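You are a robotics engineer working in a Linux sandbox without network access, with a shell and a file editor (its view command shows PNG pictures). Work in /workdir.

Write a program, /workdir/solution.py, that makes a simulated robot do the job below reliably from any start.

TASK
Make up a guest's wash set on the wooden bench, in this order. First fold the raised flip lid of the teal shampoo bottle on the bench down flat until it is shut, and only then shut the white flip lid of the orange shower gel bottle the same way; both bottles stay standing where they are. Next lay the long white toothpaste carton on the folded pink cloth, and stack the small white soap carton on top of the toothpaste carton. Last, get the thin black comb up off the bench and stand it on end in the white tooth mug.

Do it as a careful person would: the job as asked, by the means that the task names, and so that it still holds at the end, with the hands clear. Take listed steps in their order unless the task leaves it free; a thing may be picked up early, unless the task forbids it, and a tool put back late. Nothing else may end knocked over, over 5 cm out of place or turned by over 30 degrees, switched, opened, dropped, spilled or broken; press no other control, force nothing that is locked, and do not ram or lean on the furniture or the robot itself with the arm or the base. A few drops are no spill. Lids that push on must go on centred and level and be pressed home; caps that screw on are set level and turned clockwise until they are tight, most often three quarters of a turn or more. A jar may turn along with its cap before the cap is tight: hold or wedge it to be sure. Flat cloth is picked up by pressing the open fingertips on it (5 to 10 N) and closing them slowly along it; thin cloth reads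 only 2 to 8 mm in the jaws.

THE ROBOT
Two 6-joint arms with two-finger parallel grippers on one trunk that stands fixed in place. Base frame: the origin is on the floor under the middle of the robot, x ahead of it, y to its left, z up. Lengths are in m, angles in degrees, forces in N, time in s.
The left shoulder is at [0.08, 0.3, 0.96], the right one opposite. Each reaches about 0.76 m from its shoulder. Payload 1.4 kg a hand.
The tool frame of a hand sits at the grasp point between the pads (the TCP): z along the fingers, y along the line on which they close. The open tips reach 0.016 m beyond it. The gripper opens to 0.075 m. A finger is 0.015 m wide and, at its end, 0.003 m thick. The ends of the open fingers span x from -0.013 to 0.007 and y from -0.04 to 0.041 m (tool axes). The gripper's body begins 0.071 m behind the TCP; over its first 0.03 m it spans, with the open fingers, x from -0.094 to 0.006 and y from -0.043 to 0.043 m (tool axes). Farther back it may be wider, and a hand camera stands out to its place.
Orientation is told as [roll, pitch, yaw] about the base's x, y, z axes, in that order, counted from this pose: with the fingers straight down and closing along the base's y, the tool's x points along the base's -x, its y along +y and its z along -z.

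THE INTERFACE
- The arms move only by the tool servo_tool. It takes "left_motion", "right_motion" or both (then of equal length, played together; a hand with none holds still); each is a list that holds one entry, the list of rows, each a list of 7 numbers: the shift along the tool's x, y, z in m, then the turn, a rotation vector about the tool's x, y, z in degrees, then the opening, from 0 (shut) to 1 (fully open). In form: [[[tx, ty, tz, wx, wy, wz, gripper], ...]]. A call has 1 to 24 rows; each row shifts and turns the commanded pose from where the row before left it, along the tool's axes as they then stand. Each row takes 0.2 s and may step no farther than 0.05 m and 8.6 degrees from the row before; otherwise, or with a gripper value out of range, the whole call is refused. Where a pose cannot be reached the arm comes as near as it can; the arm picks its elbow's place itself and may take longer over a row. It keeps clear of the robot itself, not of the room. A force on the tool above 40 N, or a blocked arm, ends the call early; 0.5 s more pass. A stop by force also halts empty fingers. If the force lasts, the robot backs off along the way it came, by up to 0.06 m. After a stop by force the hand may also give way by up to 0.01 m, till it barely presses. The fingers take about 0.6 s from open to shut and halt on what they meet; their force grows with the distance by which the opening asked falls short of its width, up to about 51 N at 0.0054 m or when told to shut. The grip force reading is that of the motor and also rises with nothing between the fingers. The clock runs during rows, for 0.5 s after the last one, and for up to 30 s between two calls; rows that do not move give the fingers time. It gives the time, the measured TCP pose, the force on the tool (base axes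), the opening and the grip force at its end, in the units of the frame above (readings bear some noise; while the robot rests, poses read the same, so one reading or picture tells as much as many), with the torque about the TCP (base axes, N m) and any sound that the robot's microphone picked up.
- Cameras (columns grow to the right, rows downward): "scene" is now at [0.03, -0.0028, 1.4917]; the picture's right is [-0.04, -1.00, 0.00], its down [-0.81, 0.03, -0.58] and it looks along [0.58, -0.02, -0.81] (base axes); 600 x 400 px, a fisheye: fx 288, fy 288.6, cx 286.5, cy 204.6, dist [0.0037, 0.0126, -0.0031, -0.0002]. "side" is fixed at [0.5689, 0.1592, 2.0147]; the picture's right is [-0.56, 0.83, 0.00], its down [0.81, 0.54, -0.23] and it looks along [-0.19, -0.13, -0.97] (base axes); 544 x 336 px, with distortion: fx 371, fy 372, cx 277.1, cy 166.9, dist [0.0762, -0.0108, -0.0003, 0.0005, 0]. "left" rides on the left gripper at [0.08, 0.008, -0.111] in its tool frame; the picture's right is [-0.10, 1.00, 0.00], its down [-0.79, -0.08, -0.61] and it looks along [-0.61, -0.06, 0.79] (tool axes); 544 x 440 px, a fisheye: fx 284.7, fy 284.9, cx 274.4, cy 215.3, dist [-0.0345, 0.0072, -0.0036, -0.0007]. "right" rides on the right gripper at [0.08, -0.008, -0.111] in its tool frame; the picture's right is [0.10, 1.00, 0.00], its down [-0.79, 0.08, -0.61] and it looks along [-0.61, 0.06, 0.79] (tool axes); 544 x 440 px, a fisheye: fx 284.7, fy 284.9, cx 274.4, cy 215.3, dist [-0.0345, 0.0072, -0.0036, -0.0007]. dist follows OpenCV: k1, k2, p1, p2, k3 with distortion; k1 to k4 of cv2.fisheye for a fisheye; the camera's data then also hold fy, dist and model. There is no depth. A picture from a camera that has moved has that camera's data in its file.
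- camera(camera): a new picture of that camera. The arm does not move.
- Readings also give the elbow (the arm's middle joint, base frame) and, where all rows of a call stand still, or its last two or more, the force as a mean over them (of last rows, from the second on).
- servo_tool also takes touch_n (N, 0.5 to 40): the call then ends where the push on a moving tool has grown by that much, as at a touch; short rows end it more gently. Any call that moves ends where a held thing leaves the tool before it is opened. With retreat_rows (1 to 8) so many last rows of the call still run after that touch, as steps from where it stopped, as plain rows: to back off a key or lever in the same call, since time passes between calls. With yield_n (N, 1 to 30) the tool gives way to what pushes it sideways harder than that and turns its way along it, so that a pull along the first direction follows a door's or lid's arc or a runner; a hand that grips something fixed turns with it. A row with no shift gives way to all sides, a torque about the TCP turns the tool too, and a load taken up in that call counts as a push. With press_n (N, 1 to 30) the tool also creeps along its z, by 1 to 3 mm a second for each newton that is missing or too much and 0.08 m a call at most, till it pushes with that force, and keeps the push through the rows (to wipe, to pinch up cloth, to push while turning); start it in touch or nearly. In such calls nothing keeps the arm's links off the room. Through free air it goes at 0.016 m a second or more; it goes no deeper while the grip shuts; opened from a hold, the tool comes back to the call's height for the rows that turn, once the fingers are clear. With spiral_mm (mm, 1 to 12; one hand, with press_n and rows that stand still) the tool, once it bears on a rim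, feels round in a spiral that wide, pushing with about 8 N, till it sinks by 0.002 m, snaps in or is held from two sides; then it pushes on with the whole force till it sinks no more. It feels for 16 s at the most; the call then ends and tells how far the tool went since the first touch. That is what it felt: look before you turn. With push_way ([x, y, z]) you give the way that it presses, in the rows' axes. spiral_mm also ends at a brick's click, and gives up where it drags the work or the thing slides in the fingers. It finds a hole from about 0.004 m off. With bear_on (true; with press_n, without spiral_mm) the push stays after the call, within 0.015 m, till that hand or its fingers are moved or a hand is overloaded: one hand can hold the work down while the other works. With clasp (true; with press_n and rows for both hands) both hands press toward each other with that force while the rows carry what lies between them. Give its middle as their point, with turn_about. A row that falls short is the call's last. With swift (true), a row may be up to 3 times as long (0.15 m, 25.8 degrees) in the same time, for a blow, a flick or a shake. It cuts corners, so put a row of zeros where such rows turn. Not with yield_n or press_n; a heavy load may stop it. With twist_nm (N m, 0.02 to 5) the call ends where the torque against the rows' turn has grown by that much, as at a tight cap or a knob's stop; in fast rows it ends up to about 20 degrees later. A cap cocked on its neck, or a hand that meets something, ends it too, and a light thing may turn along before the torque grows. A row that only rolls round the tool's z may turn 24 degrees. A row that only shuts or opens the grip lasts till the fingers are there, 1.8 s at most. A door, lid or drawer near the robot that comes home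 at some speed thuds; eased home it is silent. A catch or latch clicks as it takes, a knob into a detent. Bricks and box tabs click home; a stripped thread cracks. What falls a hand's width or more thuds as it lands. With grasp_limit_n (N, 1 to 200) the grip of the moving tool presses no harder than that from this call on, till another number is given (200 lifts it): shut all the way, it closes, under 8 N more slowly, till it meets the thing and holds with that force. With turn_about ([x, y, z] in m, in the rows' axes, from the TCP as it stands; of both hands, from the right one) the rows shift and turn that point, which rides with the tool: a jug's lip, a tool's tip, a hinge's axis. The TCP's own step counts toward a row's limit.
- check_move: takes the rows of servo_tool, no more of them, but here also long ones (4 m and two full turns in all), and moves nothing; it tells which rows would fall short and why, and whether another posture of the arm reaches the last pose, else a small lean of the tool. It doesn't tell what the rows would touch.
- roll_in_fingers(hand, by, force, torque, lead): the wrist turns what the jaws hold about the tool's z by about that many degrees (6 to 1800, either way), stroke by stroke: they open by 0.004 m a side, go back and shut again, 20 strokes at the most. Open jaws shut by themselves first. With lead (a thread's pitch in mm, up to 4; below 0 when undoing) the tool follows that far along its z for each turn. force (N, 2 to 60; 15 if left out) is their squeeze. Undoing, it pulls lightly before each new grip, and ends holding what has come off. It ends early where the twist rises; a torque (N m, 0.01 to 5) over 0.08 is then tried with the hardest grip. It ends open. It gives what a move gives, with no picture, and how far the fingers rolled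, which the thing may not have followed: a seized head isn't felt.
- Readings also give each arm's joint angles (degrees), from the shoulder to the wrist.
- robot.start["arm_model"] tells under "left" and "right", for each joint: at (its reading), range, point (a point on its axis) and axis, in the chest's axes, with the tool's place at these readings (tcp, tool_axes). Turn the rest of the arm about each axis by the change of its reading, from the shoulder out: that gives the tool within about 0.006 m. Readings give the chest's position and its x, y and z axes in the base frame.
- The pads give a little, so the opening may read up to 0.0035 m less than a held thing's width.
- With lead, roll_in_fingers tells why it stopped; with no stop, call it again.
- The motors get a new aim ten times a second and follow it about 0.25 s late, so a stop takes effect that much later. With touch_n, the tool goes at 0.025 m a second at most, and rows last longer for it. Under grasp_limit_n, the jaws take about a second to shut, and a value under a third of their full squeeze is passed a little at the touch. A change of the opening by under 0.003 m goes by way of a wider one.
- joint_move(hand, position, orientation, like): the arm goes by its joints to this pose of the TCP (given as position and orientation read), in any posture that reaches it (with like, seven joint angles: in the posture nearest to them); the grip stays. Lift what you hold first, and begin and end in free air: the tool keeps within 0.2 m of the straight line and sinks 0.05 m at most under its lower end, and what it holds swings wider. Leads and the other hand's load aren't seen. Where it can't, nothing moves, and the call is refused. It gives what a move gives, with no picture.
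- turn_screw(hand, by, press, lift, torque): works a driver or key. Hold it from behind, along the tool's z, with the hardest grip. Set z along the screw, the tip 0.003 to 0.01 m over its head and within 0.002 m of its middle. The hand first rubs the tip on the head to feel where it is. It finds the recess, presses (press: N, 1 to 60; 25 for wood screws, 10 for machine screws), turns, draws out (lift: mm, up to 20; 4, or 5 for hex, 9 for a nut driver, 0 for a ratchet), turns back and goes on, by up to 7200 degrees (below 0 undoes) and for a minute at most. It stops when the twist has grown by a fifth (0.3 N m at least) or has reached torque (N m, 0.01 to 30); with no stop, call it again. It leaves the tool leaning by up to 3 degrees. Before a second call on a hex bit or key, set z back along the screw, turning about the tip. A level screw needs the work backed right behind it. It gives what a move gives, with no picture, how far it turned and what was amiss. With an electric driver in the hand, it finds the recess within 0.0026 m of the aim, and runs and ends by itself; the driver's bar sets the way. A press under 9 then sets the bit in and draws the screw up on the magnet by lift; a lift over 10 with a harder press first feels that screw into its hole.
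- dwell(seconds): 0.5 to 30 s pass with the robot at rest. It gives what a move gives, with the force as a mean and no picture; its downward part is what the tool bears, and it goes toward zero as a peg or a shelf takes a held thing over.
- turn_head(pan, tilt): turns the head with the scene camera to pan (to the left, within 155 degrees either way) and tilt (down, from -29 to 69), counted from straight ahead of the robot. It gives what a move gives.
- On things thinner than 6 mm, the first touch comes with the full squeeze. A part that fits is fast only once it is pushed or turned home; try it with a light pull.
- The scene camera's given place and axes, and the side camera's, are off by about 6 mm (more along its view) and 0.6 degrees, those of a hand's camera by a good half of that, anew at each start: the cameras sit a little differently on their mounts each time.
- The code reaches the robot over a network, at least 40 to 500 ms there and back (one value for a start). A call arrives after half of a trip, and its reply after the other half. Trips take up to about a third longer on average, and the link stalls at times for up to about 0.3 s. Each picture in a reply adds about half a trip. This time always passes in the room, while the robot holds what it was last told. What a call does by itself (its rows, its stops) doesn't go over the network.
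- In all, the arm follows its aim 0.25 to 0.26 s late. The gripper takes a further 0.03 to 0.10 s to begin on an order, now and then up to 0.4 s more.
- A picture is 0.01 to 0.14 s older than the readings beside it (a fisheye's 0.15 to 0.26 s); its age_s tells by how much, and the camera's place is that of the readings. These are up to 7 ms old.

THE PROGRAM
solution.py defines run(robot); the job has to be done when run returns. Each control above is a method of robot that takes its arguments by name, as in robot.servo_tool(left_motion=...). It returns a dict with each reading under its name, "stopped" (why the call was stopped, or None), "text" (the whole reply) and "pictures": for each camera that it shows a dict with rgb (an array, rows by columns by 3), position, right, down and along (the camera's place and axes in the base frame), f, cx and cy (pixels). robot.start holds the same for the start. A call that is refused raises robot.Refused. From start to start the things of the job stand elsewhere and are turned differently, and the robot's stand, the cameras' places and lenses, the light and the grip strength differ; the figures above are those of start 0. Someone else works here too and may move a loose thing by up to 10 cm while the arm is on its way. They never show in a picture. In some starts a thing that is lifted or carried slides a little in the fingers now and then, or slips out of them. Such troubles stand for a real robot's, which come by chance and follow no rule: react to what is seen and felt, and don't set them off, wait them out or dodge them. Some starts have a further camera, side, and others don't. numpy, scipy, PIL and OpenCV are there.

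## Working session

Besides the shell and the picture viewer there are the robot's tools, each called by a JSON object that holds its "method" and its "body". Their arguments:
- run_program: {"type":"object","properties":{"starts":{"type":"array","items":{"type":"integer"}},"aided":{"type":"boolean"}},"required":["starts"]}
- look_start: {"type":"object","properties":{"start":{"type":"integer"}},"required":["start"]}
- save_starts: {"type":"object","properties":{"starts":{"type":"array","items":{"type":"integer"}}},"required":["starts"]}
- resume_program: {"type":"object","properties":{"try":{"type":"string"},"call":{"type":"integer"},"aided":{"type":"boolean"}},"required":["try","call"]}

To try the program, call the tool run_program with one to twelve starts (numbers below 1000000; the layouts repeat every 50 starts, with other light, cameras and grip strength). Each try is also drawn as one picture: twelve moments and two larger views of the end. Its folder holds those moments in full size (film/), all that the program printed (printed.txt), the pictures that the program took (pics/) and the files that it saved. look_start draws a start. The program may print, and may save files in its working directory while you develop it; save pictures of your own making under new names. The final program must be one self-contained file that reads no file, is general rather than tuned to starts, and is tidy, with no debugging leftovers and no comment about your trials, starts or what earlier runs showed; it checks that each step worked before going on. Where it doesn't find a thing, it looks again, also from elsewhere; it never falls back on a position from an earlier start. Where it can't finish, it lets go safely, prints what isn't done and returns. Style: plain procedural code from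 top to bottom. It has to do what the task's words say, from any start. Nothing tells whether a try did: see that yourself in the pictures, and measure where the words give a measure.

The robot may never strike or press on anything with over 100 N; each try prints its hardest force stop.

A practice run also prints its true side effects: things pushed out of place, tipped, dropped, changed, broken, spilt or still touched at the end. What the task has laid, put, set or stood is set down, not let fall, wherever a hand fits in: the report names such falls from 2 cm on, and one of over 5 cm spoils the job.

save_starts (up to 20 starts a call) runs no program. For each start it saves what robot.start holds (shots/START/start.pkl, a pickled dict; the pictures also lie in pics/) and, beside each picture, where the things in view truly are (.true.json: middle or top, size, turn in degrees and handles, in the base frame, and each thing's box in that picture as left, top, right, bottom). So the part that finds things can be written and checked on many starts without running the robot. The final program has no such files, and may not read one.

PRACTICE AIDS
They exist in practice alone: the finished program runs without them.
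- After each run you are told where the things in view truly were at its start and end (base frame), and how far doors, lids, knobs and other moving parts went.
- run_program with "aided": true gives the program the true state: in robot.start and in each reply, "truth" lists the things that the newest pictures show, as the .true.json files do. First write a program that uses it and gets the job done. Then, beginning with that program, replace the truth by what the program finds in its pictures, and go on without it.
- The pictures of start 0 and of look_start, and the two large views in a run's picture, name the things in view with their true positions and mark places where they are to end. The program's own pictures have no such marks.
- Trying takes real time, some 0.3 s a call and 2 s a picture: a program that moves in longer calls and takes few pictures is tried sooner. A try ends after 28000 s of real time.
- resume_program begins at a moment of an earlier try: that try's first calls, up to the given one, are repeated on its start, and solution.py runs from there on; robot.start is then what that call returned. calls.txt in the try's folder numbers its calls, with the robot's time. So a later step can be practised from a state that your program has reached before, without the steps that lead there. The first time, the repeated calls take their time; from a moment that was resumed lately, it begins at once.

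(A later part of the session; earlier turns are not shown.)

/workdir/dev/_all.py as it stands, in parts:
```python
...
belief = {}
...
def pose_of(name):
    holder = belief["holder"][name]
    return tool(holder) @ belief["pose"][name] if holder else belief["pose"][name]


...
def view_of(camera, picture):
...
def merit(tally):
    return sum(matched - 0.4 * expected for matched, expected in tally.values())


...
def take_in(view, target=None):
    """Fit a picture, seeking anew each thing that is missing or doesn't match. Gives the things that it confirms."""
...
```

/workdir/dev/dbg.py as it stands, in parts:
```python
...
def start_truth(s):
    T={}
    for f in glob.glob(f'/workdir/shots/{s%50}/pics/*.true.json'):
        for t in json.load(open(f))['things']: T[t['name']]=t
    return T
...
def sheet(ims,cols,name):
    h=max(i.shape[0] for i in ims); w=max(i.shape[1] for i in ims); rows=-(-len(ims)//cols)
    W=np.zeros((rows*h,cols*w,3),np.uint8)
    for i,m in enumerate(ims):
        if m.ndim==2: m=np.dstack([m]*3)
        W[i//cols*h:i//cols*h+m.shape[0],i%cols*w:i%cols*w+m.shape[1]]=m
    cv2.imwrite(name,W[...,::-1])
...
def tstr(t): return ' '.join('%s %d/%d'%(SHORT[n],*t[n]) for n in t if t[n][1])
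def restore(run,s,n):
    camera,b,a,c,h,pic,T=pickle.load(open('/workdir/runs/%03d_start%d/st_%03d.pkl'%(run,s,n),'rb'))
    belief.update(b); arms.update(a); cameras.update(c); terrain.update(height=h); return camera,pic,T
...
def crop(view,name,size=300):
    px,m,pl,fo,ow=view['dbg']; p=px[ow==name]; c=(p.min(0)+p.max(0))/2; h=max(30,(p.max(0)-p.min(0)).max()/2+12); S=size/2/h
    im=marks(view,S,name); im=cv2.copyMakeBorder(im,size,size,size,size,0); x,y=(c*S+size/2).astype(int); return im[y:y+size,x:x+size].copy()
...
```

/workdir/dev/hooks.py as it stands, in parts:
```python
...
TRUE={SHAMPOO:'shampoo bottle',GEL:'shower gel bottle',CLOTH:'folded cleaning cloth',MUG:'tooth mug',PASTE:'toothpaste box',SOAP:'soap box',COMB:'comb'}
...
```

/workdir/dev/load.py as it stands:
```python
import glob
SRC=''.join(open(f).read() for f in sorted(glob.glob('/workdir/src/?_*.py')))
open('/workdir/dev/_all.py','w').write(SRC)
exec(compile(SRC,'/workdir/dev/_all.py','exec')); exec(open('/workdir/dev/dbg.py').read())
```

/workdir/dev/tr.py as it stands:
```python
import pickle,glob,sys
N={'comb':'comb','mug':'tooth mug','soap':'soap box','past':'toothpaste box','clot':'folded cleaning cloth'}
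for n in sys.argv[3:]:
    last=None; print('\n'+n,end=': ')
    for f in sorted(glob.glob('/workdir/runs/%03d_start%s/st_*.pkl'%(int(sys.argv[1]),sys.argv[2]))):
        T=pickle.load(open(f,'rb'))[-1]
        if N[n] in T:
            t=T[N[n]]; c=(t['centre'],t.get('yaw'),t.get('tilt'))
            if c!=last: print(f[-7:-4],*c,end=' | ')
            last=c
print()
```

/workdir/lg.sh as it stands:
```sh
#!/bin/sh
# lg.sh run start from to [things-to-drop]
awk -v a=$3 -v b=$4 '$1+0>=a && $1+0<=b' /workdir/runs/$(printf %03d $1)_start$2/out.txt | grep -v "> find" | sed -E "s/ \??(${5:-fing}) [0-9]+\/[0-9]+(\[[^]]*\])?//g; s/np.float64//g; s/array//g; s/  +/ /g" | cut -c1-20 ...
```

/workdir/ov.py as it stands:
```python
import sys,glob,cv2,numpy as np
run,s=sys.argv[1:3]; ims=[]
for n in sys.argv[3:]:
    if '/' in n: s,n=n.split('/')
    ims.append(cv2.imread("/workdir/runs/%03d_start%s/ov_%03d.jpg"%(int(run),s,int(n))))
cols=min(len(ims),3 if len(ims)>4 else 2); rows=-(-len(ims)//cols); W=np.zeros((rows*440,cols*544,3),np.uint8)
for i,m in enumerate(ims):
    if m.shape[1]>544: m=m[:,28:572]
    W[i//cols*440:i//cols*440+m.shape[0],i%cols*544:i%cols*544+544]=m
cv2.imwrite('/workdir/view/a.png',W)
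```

{"method": "run_program", "body": {"starts": [29,30,32,33,34,37,38,39], "aided": true}}

```text
start 29: the program ran to its end; ended at 984 s after 406 calls; force stops 0; side effects: comb on the floor; picture: runs/023_start29/film.png
truly, at the start (base frame, m): shampoo bottle flip lid middle [0.478, -0.1, 1.064], turned to 110.0 degrees (shut 0.0, open 150.0); shower gel bottle flip lid middle [0.48, 0.02, 1.044], turned to 110.0 degrees (shut 0.0, open 150.0); toothpaste box middle [0.555, 0.454, 0.869], turned 62.0 degrees; folded cleaning cloth middle [0.55, 0.22, 0.86], turned 90.0 degrees; soap box middle [0.415, 0.2, 0.867], turned 90.0 degrees; comb middle [0.418, -0.001, 0.852], turned 80.0 degrees; tooth mug middle [0.608, -0.198, 0.9], turned -120.0 degrees; shampoo bottle middle [0.51, -0.1, 0.947], turned 90.0 degrees; shower gel bottle middle [0.51, 0.02, 0.938], turned 90.0 degrees; sponge middle [0.72, -0.34, 0.866]; soap pump head middle [0.71, -0.11, 0.864], slid to -0.0 (shut 0.0, open 0.012); cleaning cupboard drawer middle [0.681, 0.49, 0.729], slid to 0.0 (shut 0.0, open 0.575); top drawer chest drawer middle [0.681, -0.51, 0.728], slid to 0.0 (shut 0.0, open 0.575); soap bottle middle [0.72, 0.08, 0.906], turned -90.0 degrees; basin plug middle [0.71, -0.54, 0.863], turned 90.0 degrees; soap pump middle [0.742, -0.041, 0.866], turned -30.0 degrees
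truly, at the end (base frame, m): shampoo bottle flip lid middle [0.51, -0.1, 1.05], turned to -0.0 degrees (shut 0.0, open 150.0); shower gel bottle flip lid middle [0.51, 0.02, 1.03], turned to -0.0 degrees (shut 0.0, open 150.0); toothpaste box middle [0.547, 0.221, 0.889], turned -40.0 degrees; folded cleaning cloth middle [0.55, 0.22, 0.86], turned 90.0 degrees; soap box middle [0.547, 0.224, 0.925], turned 141.0 degrees; comb middle [0.246, -0.132, 0.002], turned -107.0 degrees; tooth mug middle [0.608, -0.198, 0.9], turned -120.0 degrees
truly, parts that move: shampoo bottle flip lid turns from 0 (shut) to 150 (open) degrees: 110 at the start, -0 to 110 on the way, -0 at the end; shower gel bottle flip lid turns from 0 (shut) to 150 (open) degrees: 110 at the start, -0 to 110 on the way, -0 at the end; soap pump head slides from 0 (shut) to 12 (open) mm: -0 at the start, -0 to -0 on the way, -0 at the end; cleaning cupboard drawer slides from 0 (shut) to 575 (open) mm: 0 at the start, 0 to 0 on the way, 0 at the end; top drawer chest drawer slides from 0 (shut) to 575 (open) mm: 0 at the start, 0 to 0 on the way, 0 at the end; left soap cupboard door turns from 0 (shut) to 108 (open) degrees: 0 at the start, 0 to 0 on the way, 0 at the end; right soap cupboard door turns from 0 (shut) to 108 (open) degrees: 0 at the start, 0 to 0 on the way, 0 at the end
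Trouble at 124 missed the comb
Trouble at 158 can't find the comb
Trouble at 189 can't find the comb
Trouble at 220 can't find the comb
Trouble at 251 can't find the comb
Trouble at 282 can't find the comb
Trouble at 313 can't find the comb
Trouble at 344 can't find the comb
Trouble at 375 can't find the comb
Trouble at 406 can't find the comb
Not done: stand the comb in the mug

start 30: the program ran to its end; ended at 273 s after 129 calls; force stops 0; side effects: none; picture: runs/023_start30/film.png
truly, at the start (base frame, m): shampoo bottle flip lid middle [0.478, -0.15, 1.064], turned to 110.0 degrees (shut 0.0, open 150.0); shower gel bottle flip lid middle [0.48, -0.03, 1.044], turned to 110.0 degrees (shut 0.0, open 150.0); toothpaste box middle [0.558, 0.414, 0.869], turned -106.0 degrees; folded cleaning cloth middle [0.565, 0.145, 0.86], turned -162.0 degrees; soap box middle [0.415, 0.15, 0.867], turned 90.0 degrees; comb middle [0.402, -0.063, 0.852], turned -96.0 degrees; tooth mug middle [0.611, -0.275, 0.9], turned -47.0 degrees; shampoo bottle middle [0.51, -0.15, 0.947], turned 90.0 degrees; shower gel bottle middle [0.51, -0.03, 0.938], turned 90.0 degrees; sponge middle [0.72, -0.39, 0.866]; soap pump head middle [0.71, -0.16, 0.864], slid to -0.0 (shut 0.0, open 0.012); cleaning cupboard drawer middle [0.681, 0.44, 0.729], slid to 0.0 (shut 0.0, open 0.575); soap pump middle [0.742, -0.091, 0.866], turned -30.0 degrees; top drawer chest drawer middle [0.681, -0.56, 0.728], slid to 0.0 (shut 0.0, open 0.575); soap refill bottle middle [0.81, 0.31, 0.951], turned -100.0 degrees; soap bottle middle [0.72, 0.03, 0.906], turned -90.0 degrees
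truly, at the end (base frame, m): shampoo bottle flip lid middle [0.51, -0.15, 1.05], turned to -0.0 degrees (shut 0.0, open 150.0); shower gel bottle flip lid middle [0.51, -0.03, 1.03], turned to -0.0 degrees (shut 0.0, open 150.0); toothpaste box middle [0.565, 0.143, 0.889], turned 158.0 degrees; folded cleaning cloth middle [0.565, 0.145, 0.86], turned -162.0 degrees; soap box middle [0.566, 0.141, 0.925], turned 158.0 degrees; comb middle [0.593, -0.273, 0.941], turned 173.0 degrees; tooth mug middle [0.611, -0.275, 0.9], turned -47.0 degrees
truly, parts that move: shampoo bottle flip lid turns from 0 (shut) to 150 (open) degrees: 110 at the start, -0 to 110 on the way, -0 at the end; shower gel bottle flip lid turns from 0 (shut) to 150 (open) degrees: 110 at the start, -0 to 110 on the way, -0 at the end; soap pump head slides from 0 (shut) to 12 (open) mm: -0 at the start, -0 to -0 on the way, -0 at the end; cleaning cupboard drawer slides from 0 (shut) to 575 (open) mm: 0 at the start, 0 to 0 on the way, 0 at the end; top drawer chest drawer slides from 0 (shut) to 575 (open) mm: 0 at the start, 0 to 0 on the way, 0 at the end; right soap cupboard door turns from 0 (shut) to 108 (open) degrees: 0 at the start, 0 to 0 on the way, 0 at the end; pump sleeve turns from 0 (shut) to 360 (open) degrees: -0 at the start, -0 to -0 on the way, -0 at the end; left soap cupboard door turns from 0 (shut) to 108 (open) degrees: 0 at the start, 0 to 0 on the way, 0 at the end
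The wash set is made up.

start 32: the program ran to its end; ended at 305 s after 133 calls; force stops 0; side effects: none; picture: runs/023_start32/film.png
truly, at the start (base frame, m): shampoo bottle flip lid middle [0.478, -0.15, 1.064], turned to 110.0 degrees (shut 0.0, open 150.0); shower gel bottle flip lid middle [0.48, -0.03, 1.044], turned to 110.0 degrees (shut 0.0, open 150.0); toothpaste box middle [0.579, 0.336, 0.869], turned -12.0 degrees; folded cleaning cloth middle [0.561, 0.158, 0.86], turned -7.0 degrees; soap box middle [0.415, 0.15, 0.867], turned 90.0 degrees; comb middle [0.42, -0.07, 0.852], turned 90.0 degrees; tooth mug middle [0.626, -0.234, 0.9], turned -175.0 degrees; shampoo bottle middle [0.51, -0.15, 0.947], turned 90.0 degrees; shower gel bottle middle [0.51, -0.03, 0.938], turned 90.0 degrees; sponge middle [0.72, -0.39, 0.866]; soap pump head middle [0.71, -0.16, 0.864], slid to -0.0 (shut 0.0, open 0.012); cleaning cupboard drawer middle [0.681, 0.44, 0.729], slid to 0.0 (shut 0.0, open 0.575); soap pump middle [0.742, -0.091, 0.866], turned -30.0 degrees; soap refill bottle middle [0.81, 0.31, 0.951], turned -100.0 degrees; top drawer chest drawer middle [0.681, -0.56, 0.728], slid to 0.0 (shut 0.0, open 0.575); soap bottle middle [0.72, 0.03, 0.906], turned -90.0 degrees
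truly, at the end (base frame, m): shampoo bottle flip lid middle [0.51, -0.15, 1.05], turned to -0.0 degrees (shut 0.0, open 150.0); shower gel bottle flip lid middle [0.51, -0.03, 1.03], turned to -0.0 degrees (shut 0.0, open 150.0); toothpaste box middle [0.561, 0.158, 0.889], turned -16.0 degrees; folded cleaning cloth middle [0.561, 0.158, 0.86], turned -7.0 degrees; soap box middle [0.561, 0.158, 0.925], turned 164.0 degrees; comb middle [0.608, -0.236, 0.941], turned 7.0 degrees; tooth mug middle [0.626, -0.234, 0.9], turned -175.0 degrees
truly, parts that move: shampoo bottle flip lid turns from 0 (shut) to 150 (open) degrees: 110 at the start, -0 to 110 on the way, -0 at the end; shower gel bottle flip lid turns from 0 (shut) to 150 (open) degrees: 110 at the start, -0 to 110 on the way, -0 at the end; soap pump head slides from 0 (shut) to 12 (open) mm: -0 at the start, -0 to -0 on the way, -0 at the end; cleaning cupboard drawer slides from 0 (shut) to 575 (open) mm: 0 at the start, 0 to 0 on the way, 0 at the end; top drawer chest drawer slides from 0 (shut) to 575 (open) mm: 0 at the start, 0 to 0 on the way, 0 at the end; right soap cupboard door turns from 0 (shut) to 108 (open) degrees: 0 at the start, 0 to 0 on the way, 0 at the end; pump sleeve turns from 0 (shut) to 360 (open) degrees: -0 at the start, -0 to -0 on the way, -0 at the end; left soap cupboard door turns from 0 (shut) to 108 (open) degrees: 0 at the start, 0 to 0 on the way, 0 at the end
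The wash set is made up.

start 33: the program ran to its end; ended at 274 s after 140 calls; force stops 0; side effects: none; picture: runs/023_start33/film.png
truly, at the start (base frame, m): shampoo bottle flip lid middle [0.578, -0.15, 1.064], turned to 110.0 degrees (shut 0.0, open 150.0); shower gel bottle flip lid middle [0.58, -0.03, 1.044], turned to 110.0 degrees (shut 0.0, open 150.0); toothpaste box middle [0.597, 0.355, 0.869], turned 26.0 degrees; folded cleaning cloth middle [0.686, 0.176, 0.86], turned 114.0 degrees; soap box middle [0.515, 0.15, 0.867], turned 90.0 degrees; comb middle [0.541, -0.049, 0.852], turned -99.0 degrees; tooth mug middle [0.509, -0.323, 0.9], turned 87.0 degrees; shampoo bottle middle [0.61, -0.15, 0.947], turned 90.0 degrees; shower gel bottle middle [0.61, -0.03, 0.938], turned 90.0 degrees; cleaning cupboard drawer middle [0.781, 0.44, 0.729], slid to 0.0 (shut 0.0, open 0.575)
truly, at the end (base frame, m): shampoo bottle flip lid middle [0.61, -0.15, 1.05], turned to -0.0 degrees (shut 0.0, open 150.0); shower gel bottle flip lid middle [0.61, -0.03, 1.03], turned to -0.0 degrees (shut 0.0, open 150.0); toothpaste box middle [0.685, 0.176, 0.889], turned -27.0 degrees; folded cleaning cloth middle [0.686, 0.176, 0.86], turned 114.0 degrees; soap box middle [0.688, 0.176, 0.925], turned 163.0 degrees; comb middle [0.521, -0.397, 0.941], turned 177.0 degrees; tooth mug middle [0.54, -0.398, 0.9], turned 87.0 degrees; hand towel middle [-0.198, 0.782, 1.02], its own corners [[-0.342, 0.766, 0.868], [-0.057, 0.769, 0.871], [-0.061, 0.801, 0.898], [-0.338, 0.792, 0.9]], 7% lying open
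truly, parts that move: shampoo bottle flip lid turns from 0 (shut) to 150 (open) degrees: 110 at the start, -0 to 110 on the way, -0 at the end; shower gel bottle flip lid turns from 0 (shut) to 150 (open) degrees: 110 at the start, -0 to 110 on the way, -0 at the end; cleaning cupboard drawer slides from 0 (shut) to 575 (open) mm: 0 at the start, 0 to 0 on the way, 0 at the end; soap pump head slides from 0 (shut) to 12 (open) mm: -0 at the start, -0 to -0 on the way, -0 at the end; left soap cupboard door turns from 0 (shut) to 108 (open) degrees: 0 at the start, 0 to 0 on the way, 0 at the end; right soap cupboard door turns from 0 (shut) to 108 (open) degrees: 0 at the start, 0 to 0 on the way, 0 at the end; pump sleeve turns from 0 (shut) to 360 (open) degrees: 0 at the start, 0 to 0 on the way, 0 at the end; top drawer chest drawer slides from 0 (shut) to 575 (open) mm: 0 at the start, 0 to 0 on the way, 0 at the end
The wash set is made up.

start 34: the program ran to its end; ended at 328 s after 134 calls; force stops 0; side effects: none; picture: runs/023_start34/film.png
truly, at the start (base frame, m): shampoo bottle flip lid middle [0.478, -0.1, 1.064], turned to 110.0 degrees (shut 0.0, open 150.0); shower gel bottle flip lid middle [0.48, 0.02, 1.044], turned to 110.0 degrees (shut 0.0, open 150.0); toothpaste box middle [0.455, 0.429, 0.869], turned -138.0 degrees; folded cleaning cloth middle [0.55, 0.22, 0.86], turned 90.0 degrees; soap box middle [0.402, 0.243, 0.867], turned -89.0 degrees; comb middle [0.425, -0.056, 0.852], turned -87.0 degrees; tooth mug middle [0.564, -0.325, 0.9], turned -15.0 degrees; shampoo bottle middle [0.51, -0.1, 0.947], turned 90.0 degrees; sponge middle [0.72, -0.34, 0.866]; shower gel bottle middle [0.51, 0.02,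 0.938], turned 90.0 degrees; soap pump head middle [0.71, -0.11, 0.864], slid to -0.0 (shut 0.0, open 0.012); top drawer chest drawer middle [0.681, -0.51, 0.728], slid to 0.0 (shut 0.0, open 0.575); basin plug middle [0.71, -0.54, 0.863], turned 90.0 degrees; soap pump middle [0.742, -0.041, 0.866], turned -30.0 degrees; cleaning cupboard drawer middle [0.681, 0.49, 0.729], slid to 0.0 (shut 0.0, open 0.575)
truly, at the end (base frame, m): shampoo bottle flip lid middle [0.51, -0.1, 1.05], turned to -0.0 degrees (shut 0.0, open 150.0); shower gel bottle flip lid middle [0.51, 0.02, 1.03], turned to -0.0 degrees (shut 0.0, open 150.0); toothpaste box middle [0.55, 0.221, 0.889], turned 170.0 degrees; folded cleaning cloth middle [0.55, 0.22, 0.86], turned 90.0 degrees; soap box middle [0.553, 0.22, 0.925], turned -8.0 degrees; comb middle [0.549, -0.335, 0.941], turned -146.0 degrees; tooth mug middle [0.564, -0.325, 0.9], turned -14.0 degrees
truly, parts that move: shampoo bottle flip lid turns from 0 (shut) to 150 (open) degrees: 110 at the start, -0 to 110 on the way, -0 at the end; shower gel bottle flip lid turns from 0 (shut) to 150 (open) degrees: 110 at the start, -0 to 110 on the way, -0 at the end; soap pump head slides from 0 (shut) to 12 (open) mm: -0 at the start, -0 to -0 on the way, -0 at the end; top drawer chest drawer slides from 0 (shut) to 575 (open) mm: 0 at the start, 0 to 0 on the way, 0 at the end; cleaning cupboard drawer slides from 0 (shut) to 575 (open) mm: 0 at the start, 0 to 0 on the way, 0 at the end; pump sleeve turns from 0 (shut) to 360 (open) degrees: -0 at the start, -0 to -0 on the way, -0 at the end; left soap cupboard door turns from 0 (shut) to 108 (open) degrees: 0 at the start, 0 to 0 on the way, 0 at the end; right soap cupboard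 door turns from 0 (shut) to 108 (open) degrees: 0 at the start, 0 to 0 on the way, 0 at the end
The wash set is made up.

start 37: the program ran to its end; ended at 345 s after 157 calls; force stops 0; side effects: none; picture: runs/023_start37/film.png
truly, at the start (base frame, m): shampoo bottle flip lid middle [0.478, -0.15, 1.064], turned to 110.0 degrees (shut 0.0, open 150.0); shower gel bottle flip lid middle [0.48, -0.03, 1.044], turned to 110.0 degrees (shut 0.0, open 150.0); toothpaste box middle [0.565, 0.368, 0.869], turned 160.0 degrees; folded cleaning cloth middle [0.571, 0.134, 0.86], turned 2.0 degrees; soap box middle [0.413, 0.183, 0.867], turned -76.0 degrees; comb middle [0.407, -0.046, 0.852], turned 88.0 degrees; tooth mug middle [0.491, -0.342, 0.9], turned -35.0 degrees; shampoo bottle middle [0.51, -0.15, 0.947], turned 90.0 degrees; shower gel bottle middle [0.51, -0.03, 0.938], turned 90.0 degrees; cleaning cupboard drawer middle [0.681, 0.44, 0.729], slid to 0.0 (shut 0.0, open 0.575); soap refill bottle middle [0.81, 0.31, 0.951], turned -100.0 degrees; soap bottle middle [0.72, 0.03, 0.906], turned -90.0 degrees; sponge middle [0.72, -0.39, 0.866]; soap pump head middle [0.71, -0.16, 0.864], slid to -0.0 (shut 0.0, open 0.012); bottle cap middle [0.81, 0.31, 1.048], turned -100.0 degrees
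truly, at the end (base frame, m): shampoo bottle flip lid middle [0.51, -0.15, 1.05], turned to -0.0 degrees (shut 0.0, open 150.0); shower gel bottle flip lid middle [0.51, -0.03, 1.03], turned to -0.0 degrees (shut 0.0, open 150.0); toothpaste box middle [0.574, 0.138, 0.889], turned 153.0 degrees; folded cleaning cloth middle [0.571, 0.134, 0.86], turned 2.0 degrees; soap box middle [0.575, 0.136, 0.925], turned -28.0 degrees; comb middle [0.477, -0.333, 0.941], turned 142.0 degrees; tooth mug middle [0.491, -0.344, 0.9], turned -33.0 degrees
truly, parts that move: shampoo bottle flip lid turns from 0 (shut) to 150 (open) degrees: 110 at the start, -0 to 110 on the way, -0 at the end; shower gel bottle flip lid turns from 0 (shut) to 150 (open) degrees: 110 at the start, -0 to 110 on the way, -0 at the end; cleaning cupboard drawer slides from 0 (shut) to 575 (open) mm: 0 at the start, 0 to 0 on the way, 0 at the end; soap pump head slides from 0 (shut) to 12 (open) mm: -0 at the start, -0 to -0 on the way, -0 at the end; left soap cupboard door turns from 0 (shut) to 108 (open) degrees: 0 at the start, 0 to 0 on the way, 0 at the end; right soap cupboard door turns from 0 (shut) to 108 (open) degrees: 0 at the start, 0 to 0 on the way, 0 at the end; pump sleeve turns from 0 (shut) to 360 (open) degrees: 0 at the start, 0 to 0 on the way, -0 at the end
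The wash set is made up.

start 38: the program ran to its end; ended at 283 s after 145 calls; force stops 0; side effects: none; picture: runs/023_start38/film.png
truly, at the start (base frame, m): shampoo bottle flip lid middle [0.578, -0.25, 1.064], turned to 110.0 degrees (shut 0.0, open 150.0); shower gel bottle flip lid middle [0.58, -0.13, 1.044], turned to 110.0 degrees (shut 0.0, open 150.0); toothpaste box middle [0.599, 0.345, 0.869], turned 108.0 degrees; folded cleaning cloth middle [0.665, 0.082, 0.86], turned -27.0 degrees; soap box middle [0.515, 0.05, 0.867], turned 90.0 degrees; comb middle [0.52, -0.17, 0.852], turned 90.0 degrees; tooth mug middle [0.562, -0.39, 0.9], turned 137.0 degrees; shampoo bottle middle [0.61, -0.25, 0.947], turned 90.0 degrees; shower gel bottle middle [0.61, -0.13, 0.938], turned 90.0 degrees; soap pump head middle [0.81, -0.26, 0.864], slid to -0.0 (shut 0.0, open 0.012); cleaning cupboard drawer middle [0.781, 0.34, 0.729], slid to 0.0 (shut 0.0, open 0.575); soap pump middle [0.842, -0.191, 0.866], turned -30.0 degrees; right soap cupboard door middle [0.537, -0.284, 0.461], turned to 0.0 degrees (shut 0.0, open 108.0)
truly, at the end (base frame, m): shampoo bottle flip lid middle [0.61, -0.25, 1.05], turned to -0.0 degrees (shut 0.0, open 150.0); shower gel bottle flip lid middle [0.61, -0.13, 1.03], turned to -0.0 degrees (shut 0.0, open 150.0); toothpaste box middle [0.667, 0.08, 0.889], turned 144.0 degrees; folded cleaning cloth middle [0.665, 0.082, 0.86], turned -27.0 degrees; soap box middle [0.659, 0.088, 0.925], turned 154.0 degrees; comb middle [0.563, -0.391, 0.946], turned 29.0 degrees; tooth mug middle [0.562, -0.39, 0.9], turned 137.0 degrees; hand towel middle [-0.198, 0.682, 1.02], its own corners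 [[-0.342, 0.666, 0.868], [-0.057, 0.669, 0.871], [-0.061, 0.701, 0.898], [-0.338, 0.692, 0.9]], 7% lying open
truly, parts that move: shampoo bottle flip lid turns from 0 (shut) to 150 (open) degrees: 110 at the start, -0 to 110 on the way, -0 at the end; shower gel bottle flip lid turns from 0 (shut) to 150 (open) degrees: 110 at the start, -0 to 110 on the way, -0 at the end; soap pump head slides from 0 (shut) to 12 (open) mm: -0 at the start, -0 to -0 on the way, -0 at the end; cleaning cupboard drawer slides from 0 (shut) to 575 (open) mm: 0 at the start, 0 to 0 on the way, 0 at the end; right soap cupboard door turns from 0 (shut) to 108 (open) degrees: 0 at the start, 0 to 0 on the way, 0 at the end; left soap cupboard door turns from 0 (shut) to 108 (open) degrees: 0 at the start, 0 to 0 on the way, 0 at the end; pump sleeve turns from 0 (shut) to 360 (open) degrees: 0 at the start, 0 to 0 on the way, 0 at the end
The wash set is made up.

start 39: the program ran to its end; ended at 347 s after 117 calls; force stops 0; side effects: shampoo bottle tipped; soap bottle/cap was pushed out of place; shampoo bottle was pushed out of place; picture: runs/023_start39/film.png
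truly, at the start (base frame, m): shampoo bottle flip lid middle [0.428, -0.2, 1.064], turned to 110.0 degrees (shut 0.0, open 150.0); shower gel bottle flip lid middle [0.43, -0.08, 1.044], turned to 110.0 degrees (shut 0.0, open 150.0); toothpaste box middle [0.495, 0.385, 0.869], turned -161.0 degrees; folded cleaning cloth middle [0.584, 0.161, 0.86], turned -13.0 degrees; soap box middle [0.365, 0.1, 0.867], turned 90.0 degrees; comb middle [0.361, -0.175, 0.852], turned -103.0 degrees; tooth mug middle [0.563, -0.257, 0.9], turned -169.0 degrees; shampoo bottle middle [0.46, -0.2, 0.947], turned 90.0 degrees; shower gel bottle middle [0.46, -0.08, 0.938], turned 90.0 degrees; soap pump head middle [0.66, -0.21, 0.864], slid to -0.0 (shut 0.0, open 0.012); cleaning cupboard drawer middle [0.631, 0.39, 0.729], slid to 0.0 (shut 0.0, open 0.575); sponge middle [0.67, -0.44, 0.866]; soap pump middle [0.692, -0.141, 0.866], turned -30.0 degrees; right soap cupboard door middle [0.387, -0.234, 0.461], turned to 0.0 degrees (shut 0.0, open 108.0)
truly, at the end (base frame, m): shampoo bottle flip lid middle [0.683, -0.18, 0.897], turned to 93.9 degrees (shut 0.0, open 150.0); shower gel bottle flip lid middle [0.43, -0.08, 1.044], turned to 110.0 degrees (shut 0.0, open 150.0); toothpaste box middle [0.495, 0.385, 0.869], turned -161.0 degrees; folded cleaning cloth middle [0.584, 0.161, 0.86], turned -13.0 degrees; soap box middle [0.365, 0.1, 0.867], turned 90.0 degrees; comb middle [0.361, -0.175, 0.852], turned -103.0 degrees; tooth mug middle [0.567, -0.259, 0.9], turned -171.0 degrees
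truly, parts that move: shampoo bottle flip lid turns from 0 (shut) to 150 (open) degrees: 110 at the start, 90.3 to 110 on the way, 93.9 at the end; shower gel bottle flip lid turns from 0 (shut) to 150 (open) degrees: 110 at the start, 110 to 110 on the way, 110 at the end; soap pump head slides from 0 (shut) to 12 (open) mm: -0 at the start, -0 to -0 on the way, -0 at the end; cleaning cupboard drawer slides from 0 (shut) to 575 (open) mm: 0 at the start, 0 to 0 on the way, 0 at the end; right soap cupboard door turns from 0 (shut) to 108 (open) degrees: 0 at the start, 0 to 0 on the way, 0 at the end
Trouble at 34 the bottle isn't where it was
Trouble at 43 the bottle isn't where it was
Trouble at 52 the bottle isn't where it was
Trouble at 61 the bottle isn't where it was
Trouble at 70 the bottle isn't where it was
Trouble at 79 the bottle isn't where it was
Trouble at 88 the bottle isn't where it was
Trouble at 97 the bottle isn't where it was
Trouble at 106 the bottle isn't where it was
Trouble at 115 the bottle isn't where it was
Not done: shut the shampoo bottle's lid; shut the shower gel bottle's lid; lay the toothpaste carton on the cloth; stack the soap carton on the toothpaste carton; stand the comb in the mug
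```

```bash
cd /workdir && ./lg.sh 23 29 106 130 'teal|oran|fing|past|soap|clot|mug'; python dev/tr.py 23 29 comb; echo; ./lg.sh 23 39 0 36 'fing|past|soap|clot|mug'
```

```text
106 = set_fingers l 0.075 -> 0.0749
108 look l f1 comb 34/35[-4 7 -0 1d] 
108 = free_path ('l', 1, ([70., 0., 85., 85., 0., 0.]))
110 look s f1 comb 34/35[-4 7 -0 1d] 
110 = rests_on (np.True_, 'past', ([ 0.5, -0.3, 22. ]))
110 = rests_on (np.True_, 'soap', ([ 0.1, 2.7, 35.2]))
110 # -> True cpu 7
110 # stand_comb comb
111 look s f1 comb 33/34[-4 7 -0 1d] 
111 = plan_transfer [41.4 0.6] 81: 4.2 right x-76 yaw-168 roll0 lean-32 False
112 look s f1 comb 33/34[-4 7 -0 1d] 
112 > pick_up comb
112 = plan_transfer [41.4 0.6] 81: 4.2 right x-76 yaw-168 roll0 lean-32 False
113 = set_fingers r 0.058 -> 0.0578
113 = free_path ('r', 1, ([ 12., 17., 91., 66., -32., 100.]))
115 look r f1 comb 65/65[-3 7 -0 1d] 
118 = settle (([0.8, 0.7, 0.5]), (0.2))
119 look r f1 comb 78/83[-3 7 -0 1d] 
121 = settle (([ 0.5, -0.2, 1.2]), (0.3))
123 = bear_down (True, ([ 1.4, -0.5, -0.5]))
124 !! servo_tool stopped None heard thud
124 = set_fingers r 0.000 -> 0.0000
124 TROUBLE missed the comb ['stand_comb', 'transfer', 'pick_up']
124 # g
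124 > clear_hands
125 = set_fingers r 0.075 -> 0.0749
126 = free_path ('r', 1, ([-70., 0., 85., 85., 0., 0.]))
127 # -> None cpu 0
127 # stand_comb comb
128 look s f2 ?comb 0/32[169 138 850] MISSING comb
130 look s f4 ?comb 0/32[169 138 850] MISSING comb

comb: 006 [0.418, -0.001, 0.852] 80.0 0 | 128 [0.246, -0.132, 0.002] -107.0 180 | 

 0 # g
 0 > survey
 6 look s f16 oran 57/64 comb 27/29[-3 1 0 -1d] MISSING mug teal
 6 = free_path ('l', 1, ([-32., -6., 93., 73., 0., -5.]))
 8 look l f1 oran 15/15[-1 -3 0 -0d] comb 30/30[-2 -3 -0 -1d] MISSING mug teal
 8 = free_path ('l', 1, ([-10., 22., 68., 61., 7., -61.]))
 10 look l f2 teal 24/27[298 462 1 3d] MISSING mug
 10 = free_path ('l', 1, ([ 6., 0., 93., 58., -7., 49.]))
 12 look l f1 teal 14/15 oran 63/81 comb 25/26[-5 -3 -0 0d] MISSING mug
 12 = free_path ('l', 1, ([70., 0., 85., 85., 0., 0.]))
 13 = free_path ('r', 1, ([ 31., -27., 114., 66., 9., -46.]))
 15 look r f2 oran 25/27[-7 -2 1 1d] comb 48/50[-7 -3 -0 0d] 
 15 = free_path ('r', 1, ([ 0., 4., 82., 65., -7., 62.]))
 17 look r f5 oran 21/21[-7 -4 1 1d] comb 16/21[-7 -6 -0 0d] 
 17 = free_path ('r', 1, ([-70., 0., 85., 85., 0., 0.]))
 18 # -> True cpu 15
 18 # shut_lid shampoo bottle
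 19 look s f2 ?teal 25/59 oran 58/65 comb 27/30[-7 -5 -0 0d] 
 19 = free_path ('l', 1, ([-3., 35., 58., 48., 0., -5.]))
 21 look l f3 ?teal 31/60 
 21 = free_path ('l', 1, ([70., 0., 85., 85., 0., 0.]))
 24 look s f6 ?teal 29/59 oran 60/68 comb 29/31[-7 -6 -0 0d] 
 26 look s f2 ?teal 24/62 oran 57/65 comb 26/29[-7 -5 -0 0d] 
 28 look s f6 ?teal 25/59 oran 58/65 comb 26/28[-7 -6 -0 0d] 
 28 = free_path ('l', 1, ([15., 10., 84., 71., 12., 31.]))
 30 look l f1 teal 13/13 oran 68/75 comb 18/18[-7 -6 -0 0d] 
 30 = free_path ('l', 1, ([70., 0., 85., 85., 0., 0.]))
 31 = plan_lid ('left', ([ -0., 0., -75.]))
 32 = set_fingers l 0.010 -> 0.0107
 32 = free_path ('l', 1, ([-6., 23., 68., 13., -6., -2.]))
 34 look l f2 ?teal 2/79 
 34 TROUBLE the bottle isn't where it was ['shut_lid']
 34 # g
 34 > clear_hands
 35 = free_path ('l', 1, ([70., 0., 85., 85., 0., 0.]))
 36 # -> None cpu 0
 36 # shut_lid shampoo bottle
```

```bash
cd /workdir && python ov.py 23 39 6 10 13 15 19 34 2>&1 | tail -1; ls runs/023_start39 | head -30; python dev/tr.py 23 39 teal; ./lg.sh 23 39 0 10 fing
```

```text
AttributeError: 'NoneType' object has no attribute 'shape'
calls.txt
film
film.png
out.txt
ov_006.jpg
ov_008.jpg
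ov_010.jpg
ov_012.jpg
ov_015.jpg
ov_017.jpg
ov_019.jpg
ov_021.jpg
ov_024.jpg
ov_026.jpg
ov_028.jpg
ov_030.jpg
ov_034.jpg
ov_037.jpg
ov_039.jpg
ov_043.jpg
ov_046.jpg
ov_048.jpg
ov_052.jpg
ov_055.jpg
ov_057.jpg
ov_061.jpg
ov_064.jpg
ov_066.jpg
ov_070.jpg
ov_073.jpg

teal:  0 # g
 0 > survey
 6 look s f16 oran 57/64 clot 35/38[6 2 -0 1d] comb 27/29[-3 1 0 -1d] past 24/37[5 7 -0 1d] soap 36/36[-1 4 -0 -1d] MISSING mug teal
 6 = free_path ('l', 1, ([-32., -6., 93., 73., 0., -5.]))
 8 look l f1 oran 15/15[-1 -3 0 -0d] clot 31/32[6 -1 -0 1d] comb 30/30[-2 -3 -0 -1d] past 25/28[3 3 -0 1d] soap 43/49[-1 -0 0 -1d] MISSING mug teal
 8 = free_path ('l', 1, ([-10., 22., 68., 61., 7., -61.]))
 10 look l f2 teal 24/27[298 462 1 3d] clot 85/94[1 -0 -0 1d] past 34/34[-2 2 0 2d] ?soap 0/2[-3 -1 0 -0d] MISSING mug
 10 = free_path ('l', 1, ([ 6., 0., 93., 58., -7., 49.]))Traceback (most recent call last):
  File "/workdir/dev/tr.py", line 7, in <module>
    if N[n] in T:
       ~^^^
KeyError: 'teal'
```

View /workdir/runs/023_start39/film.png

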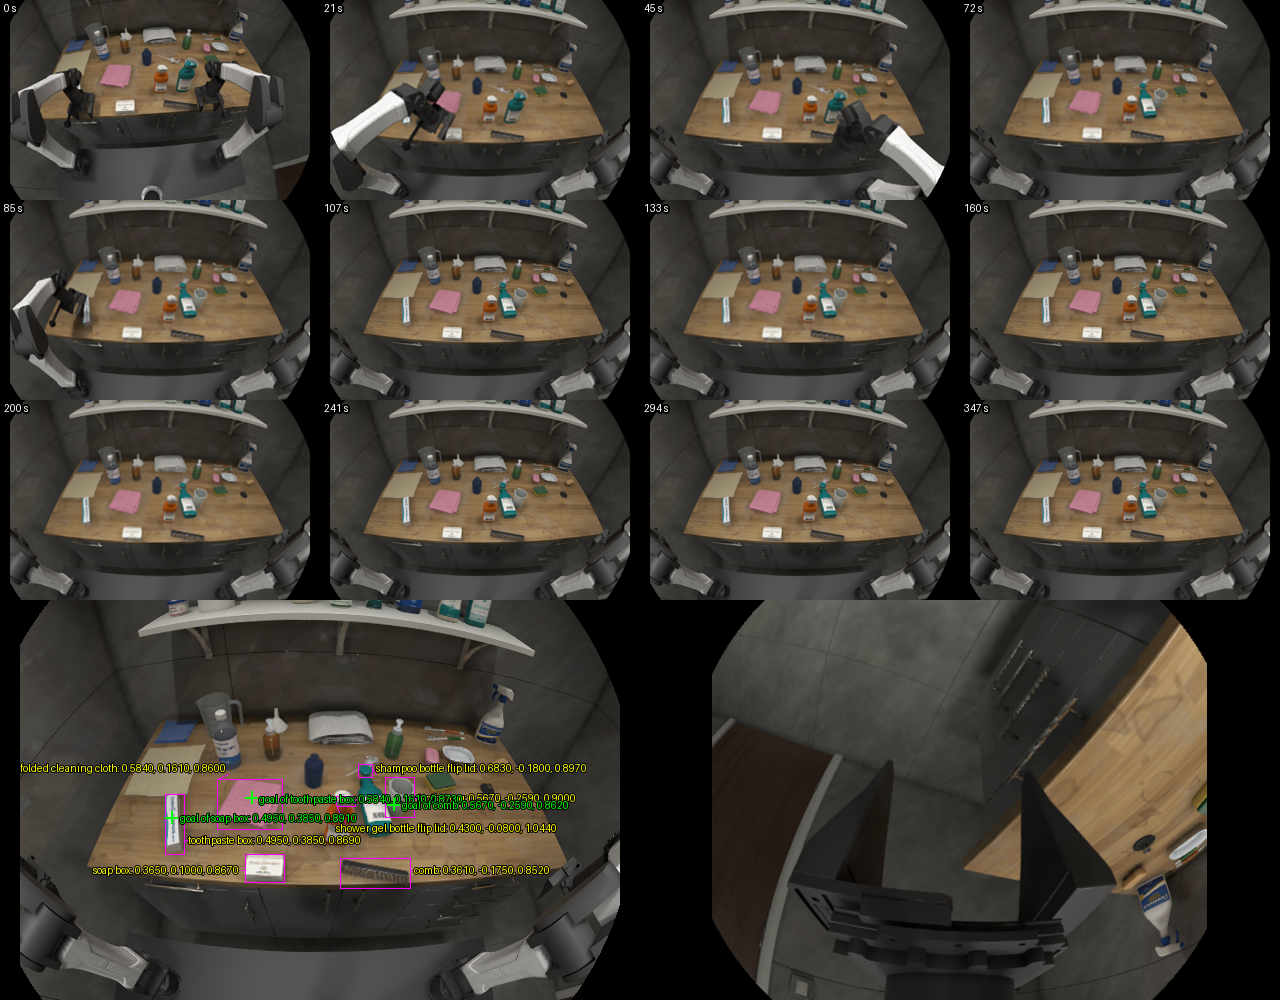

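```bash
cd /workdir && export OPENBLAS_NUM_THREADS=1 && cat > dev/w3.py <<'EOF'
exec(open('/workdir/dev/load.py').read())
run,s,n=map(int,sys.argv[1:4]); name=eval(sys.argv[4])
cam,pic,T=restore(run,s,n); v=view_of(cam,pic); T=dict(start_truth(s),**T) if len(sys.argv)>5 else T
ims=[]; f0=fit
def fit(view):
    p=pose_of(name).copy() if name in belief['pose'] else None; t=f0(view)
    if p is not None and t[name][1]:
        print(p[:2,3].round(3),'->',pose_of(name)[:2,3].round(3),tstr(t),'merit %.0f'%merit(t)); ims.append(crop(view,name))
    return t
print(take_in(v)); print(T[TRUE[name]]['centre'])
sheet(ims[:12],4,'view/a.png')
EOF
python dev/w3.py 23 39 6 SHAMPOO 1
```

```text
[ 0.46 -0.2 ] -> [ 0.47 -0.2 ] teal 39/63 bnch 45/45 merit 41
[ 0.52 -0.24] -> [ 0.49 -0.22] teal 37/60 bnch 45/45 merit 40
{'toothpaste carton', 'soap carton', 'pink cloth', 'comb', 'shower gel bottle'}
[0.46, -0.2, 0.947]
```

View /workdir/view/a.png

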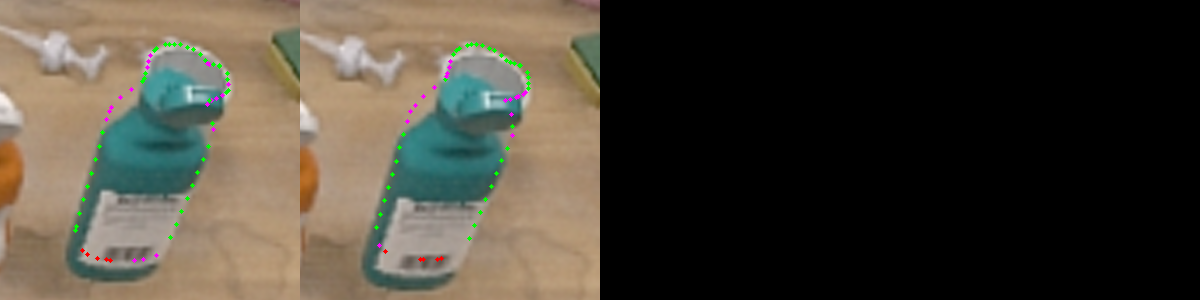

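```bash
cd /workdir && python ov.py 23 29 115 119 2>&1 | tail -1; ls runs/023_start29/pics | head -5; grep -n "124 \|123 \|125 " runs/023_start29/calls.txt
```

```text
000_left.json
000_left.png
000_right.json
000_right.png
000_scene.json
123:123 256.7 s servo_tool
124:124 260.3 s servo_tool
125:125 262.1 s servo_tool
```

View /workdir/view/a.png

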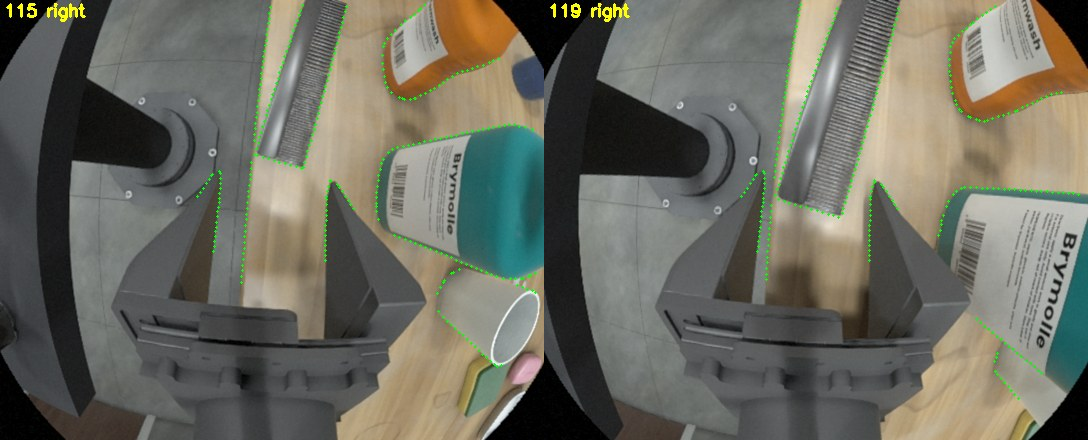

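```bash
cd /workdir && cp solution.py /tmp/sol_dev.py && cat > solution.py <<'EOF'
import cv2, numpy as np
def run(robot):
    ims=[]
    def shot(t):
        im=robot.camera(camera='right')['pictures']['right']['rgb'][60:300,150:400,::-1].copy(); im=cv2.resize(im,None,fx=1.3,fy=1.3); cv2.putText(im,t,(4,16),0,.55,(0,255,255),2); ims.append(im)
    shot('start')
    for g in (.052,.047,.043,.039,.035,.03,0):
        r=robot.servo_tool(right_motion=[[[0,0,0,0,0,0,g/.075]]*2],grasp_limit_n=30)
        print(g,r['right_finger_gap'],r['right_grip_force'],r['right_position'],r['right_orientation'],r.get('heard')); shot('%.3f'%g)
    cv2.imwrite('steps.png',np.vstack([np.hstack(ims[:4]),np.hstack(ims[4:])]))
EOF
```

```text
(no output)
```

{"method": "resume_program", "body": {"try": "023_start29", "call": 123}}

```text
start 29: the program ran to its end; ended at 265 s after 15 calls; force stops 0; side effects: comb is still touched; picture: runs/024_start29/film.png
truly, at the start (base frame, m): shampoo bottle flip lid middle [0.478, -0.1, 1.064], turned to 110.0 degrees (shut 0.0, open 150.0); shower gel bottle flip lid middle [0.48, 0.02, 1.044], turned to 110.0 degrees (shut 0.0, open 150.0); toothpaste box middle [0.555, 0.454, 0.869], turned 62.0 degrees; folded cleaning cloth middle [0.55, 0.22, 0.86], turned 90.0 degrees; soap box middle [0.415, 0.2, 0.867], turned 90.0 degrees; comb middle [0.418, -0.001, 0.852], turned 80.0 degrees; tooth mug middle [0.608, -0.198, 0.9], turned -120.0 degrees; shampoo bottle middle [0.51, -0.1, 0.947], turned 90.0 degrees; shower gel bottle middle [0.51, 0.02, 0.938], turned 90.0 degrees; sponge middle [0.72, -0.34, 0.866]; soap pump head middle [0.71, -0.11, 0.864], slid to -0.0 (shut 0.0, open 0.012); cleaning cupboard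 drawer middle [0.681, 0.49, 0.729], slid to 0.0 (shut 0.0, open 0.575); top drawer chest drawer middle [0.681, -0.51, 0.728], slid to 0.0 (shut 0.0, open 0.575); soap bottle middle [0.72, 0.08, 0.906], turned -90.0 degrees; basin plug middle [0.71, -0.54, 0.863], turned 90.0 degrees; soap pump middle [0.742, -0.041, 0.866], turned -30.0 degrees
truly, at the end (base frame, m): shampoo bottle flip lid middle [0.51, -0.1, 1.05], turned to -0.0 degrees (shut 0.0, open 150.0); shower gel bottle flip lid middle [0.51, 0.02, 1.03], turned to -0.0 degrees (shut 0.0, open 150.0); toothpaste box middle [0.547, 0.221, 0.889], turned -40.0 degrees; folded cleaning cloth middle [0.55, 0.22, 0.86], turned 90.0 degrees; soap box middle [0.547, 0.224, 0.925], turned 141.0 degrees; comb middle [0.399, 0.01, 0.853], turned 94.0 degrees; tooth mug middle [0.608, -0.198, 0.9], turned -120.0 degrees; shampoo bottle middle [0.51, -0.1, 0.947], turned 90.0 degrees; shower gel bottle middle [0.51, 0.02, 0.938], turned 90.0 degrees; soap pump head middle [0.71, -0.11, 0.864], slid to -0.0 (shut 0.0, open 0.012); soap pump middle [0.742, -0.041, 0.866], turned -30.0 degrees; soap bottle middle [0.72, 0.08, 0.906], turned -90.0 degrees; right soap cupboard door middle [0.437, -0.134, 0.461], turned to 0.0 degrees (shut 0.0, open 108.0); sponge middle [0.72, -0.34, 0.866]; left soap cupboard door middle [0.437, 0.114, 0.461], turned to 0.0 degrees (shut 0.0, open 108.0)
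truly, parts that move: shampoo bottle flip lid turns from 0 (shut) to 150 (open) degrees: 110 at the start, -0 to 110 on the way, -0 at the end; shower gel bottle flip lid turns from 0 (shut) to 150 (open) degrees: 110 at the start, -0 to 110 on the way, -0 at the end; soap pump head slides from 0 (shut) to 12 (open) mm: -0 at the start, -0 to -0 on the way, -0 at the end; cleaning cupboard drawer slides from 0 (shut) to 575 (open) mm: 0 at the start, 0 to 0 on the way, 0 at the end; top drawer chest drawer slides from 0 (shut) to 575 (open) mm: 0 at the start, 0 to 0 on the way, 0 at the end; left soap cupboard door turns from 0 (shut) to 108 (open) degrees: 0 at the start, 0 to 0 on the way, 0 at the end; right soap cupboard door turns from 0 (shut) to 108 (open) degrees: 0 at the start, 0 to 0 on the way, 0 at the end
0.052 0.0528 8.2 [0.4062, -0.0751, 0.8656] [0.1, 32.4, -87.6] None
0.047 0.0486 9.7 [0.4041, -0.0753, 0.8656] [0.1, 32.8, -87.3] None
0.043 0.0429 1.3 [0.4014, -0.0742, 0.8656] [-0.4, 32.9, -87.1] None
0.039 0.0399 4.5 [0.4018, -0.073, 0.8657] [-0.7, 33.2, -87.7] None
0.035 0.0391 31.3 [0.4036, -0.0721, 0.866] [-0.5, 33.4, -87.9] None
0.03 0.0391 32.3 [0.4036, -0.0721, 0.866] [-0.5, 33.4, -87.9] None
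0 0.0391 31.6 [0.4036, -0.0721, 0.866] [-0.5, 33.4, -87.9] None
```

View /workdir/runs/024_start29/steps.png

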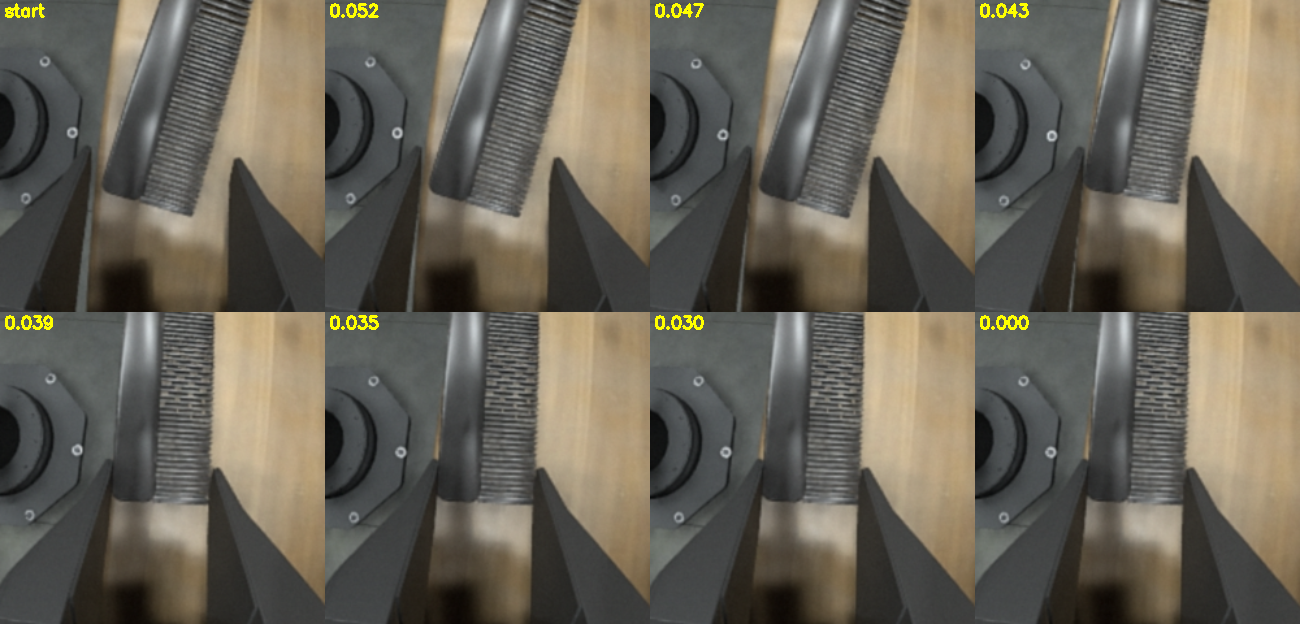

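```bash
cd /workdir && cat > solution.py <<'EOF'
import cv2, numpy as np
def run(robot):
    for g,f in ((0,7),(0,30)):
        r=robot.servo_tool(right_motion=[[[0,0,0,0,0,0,g/.075]]*2],grasp_limit_n=f)
        print(r['clock'],g,r['right_finger_gap'],r['right_grip_force'],r['right_position'],r['right_orientation'],r.get('heard'))
EOF
```

```text
(no output)
```

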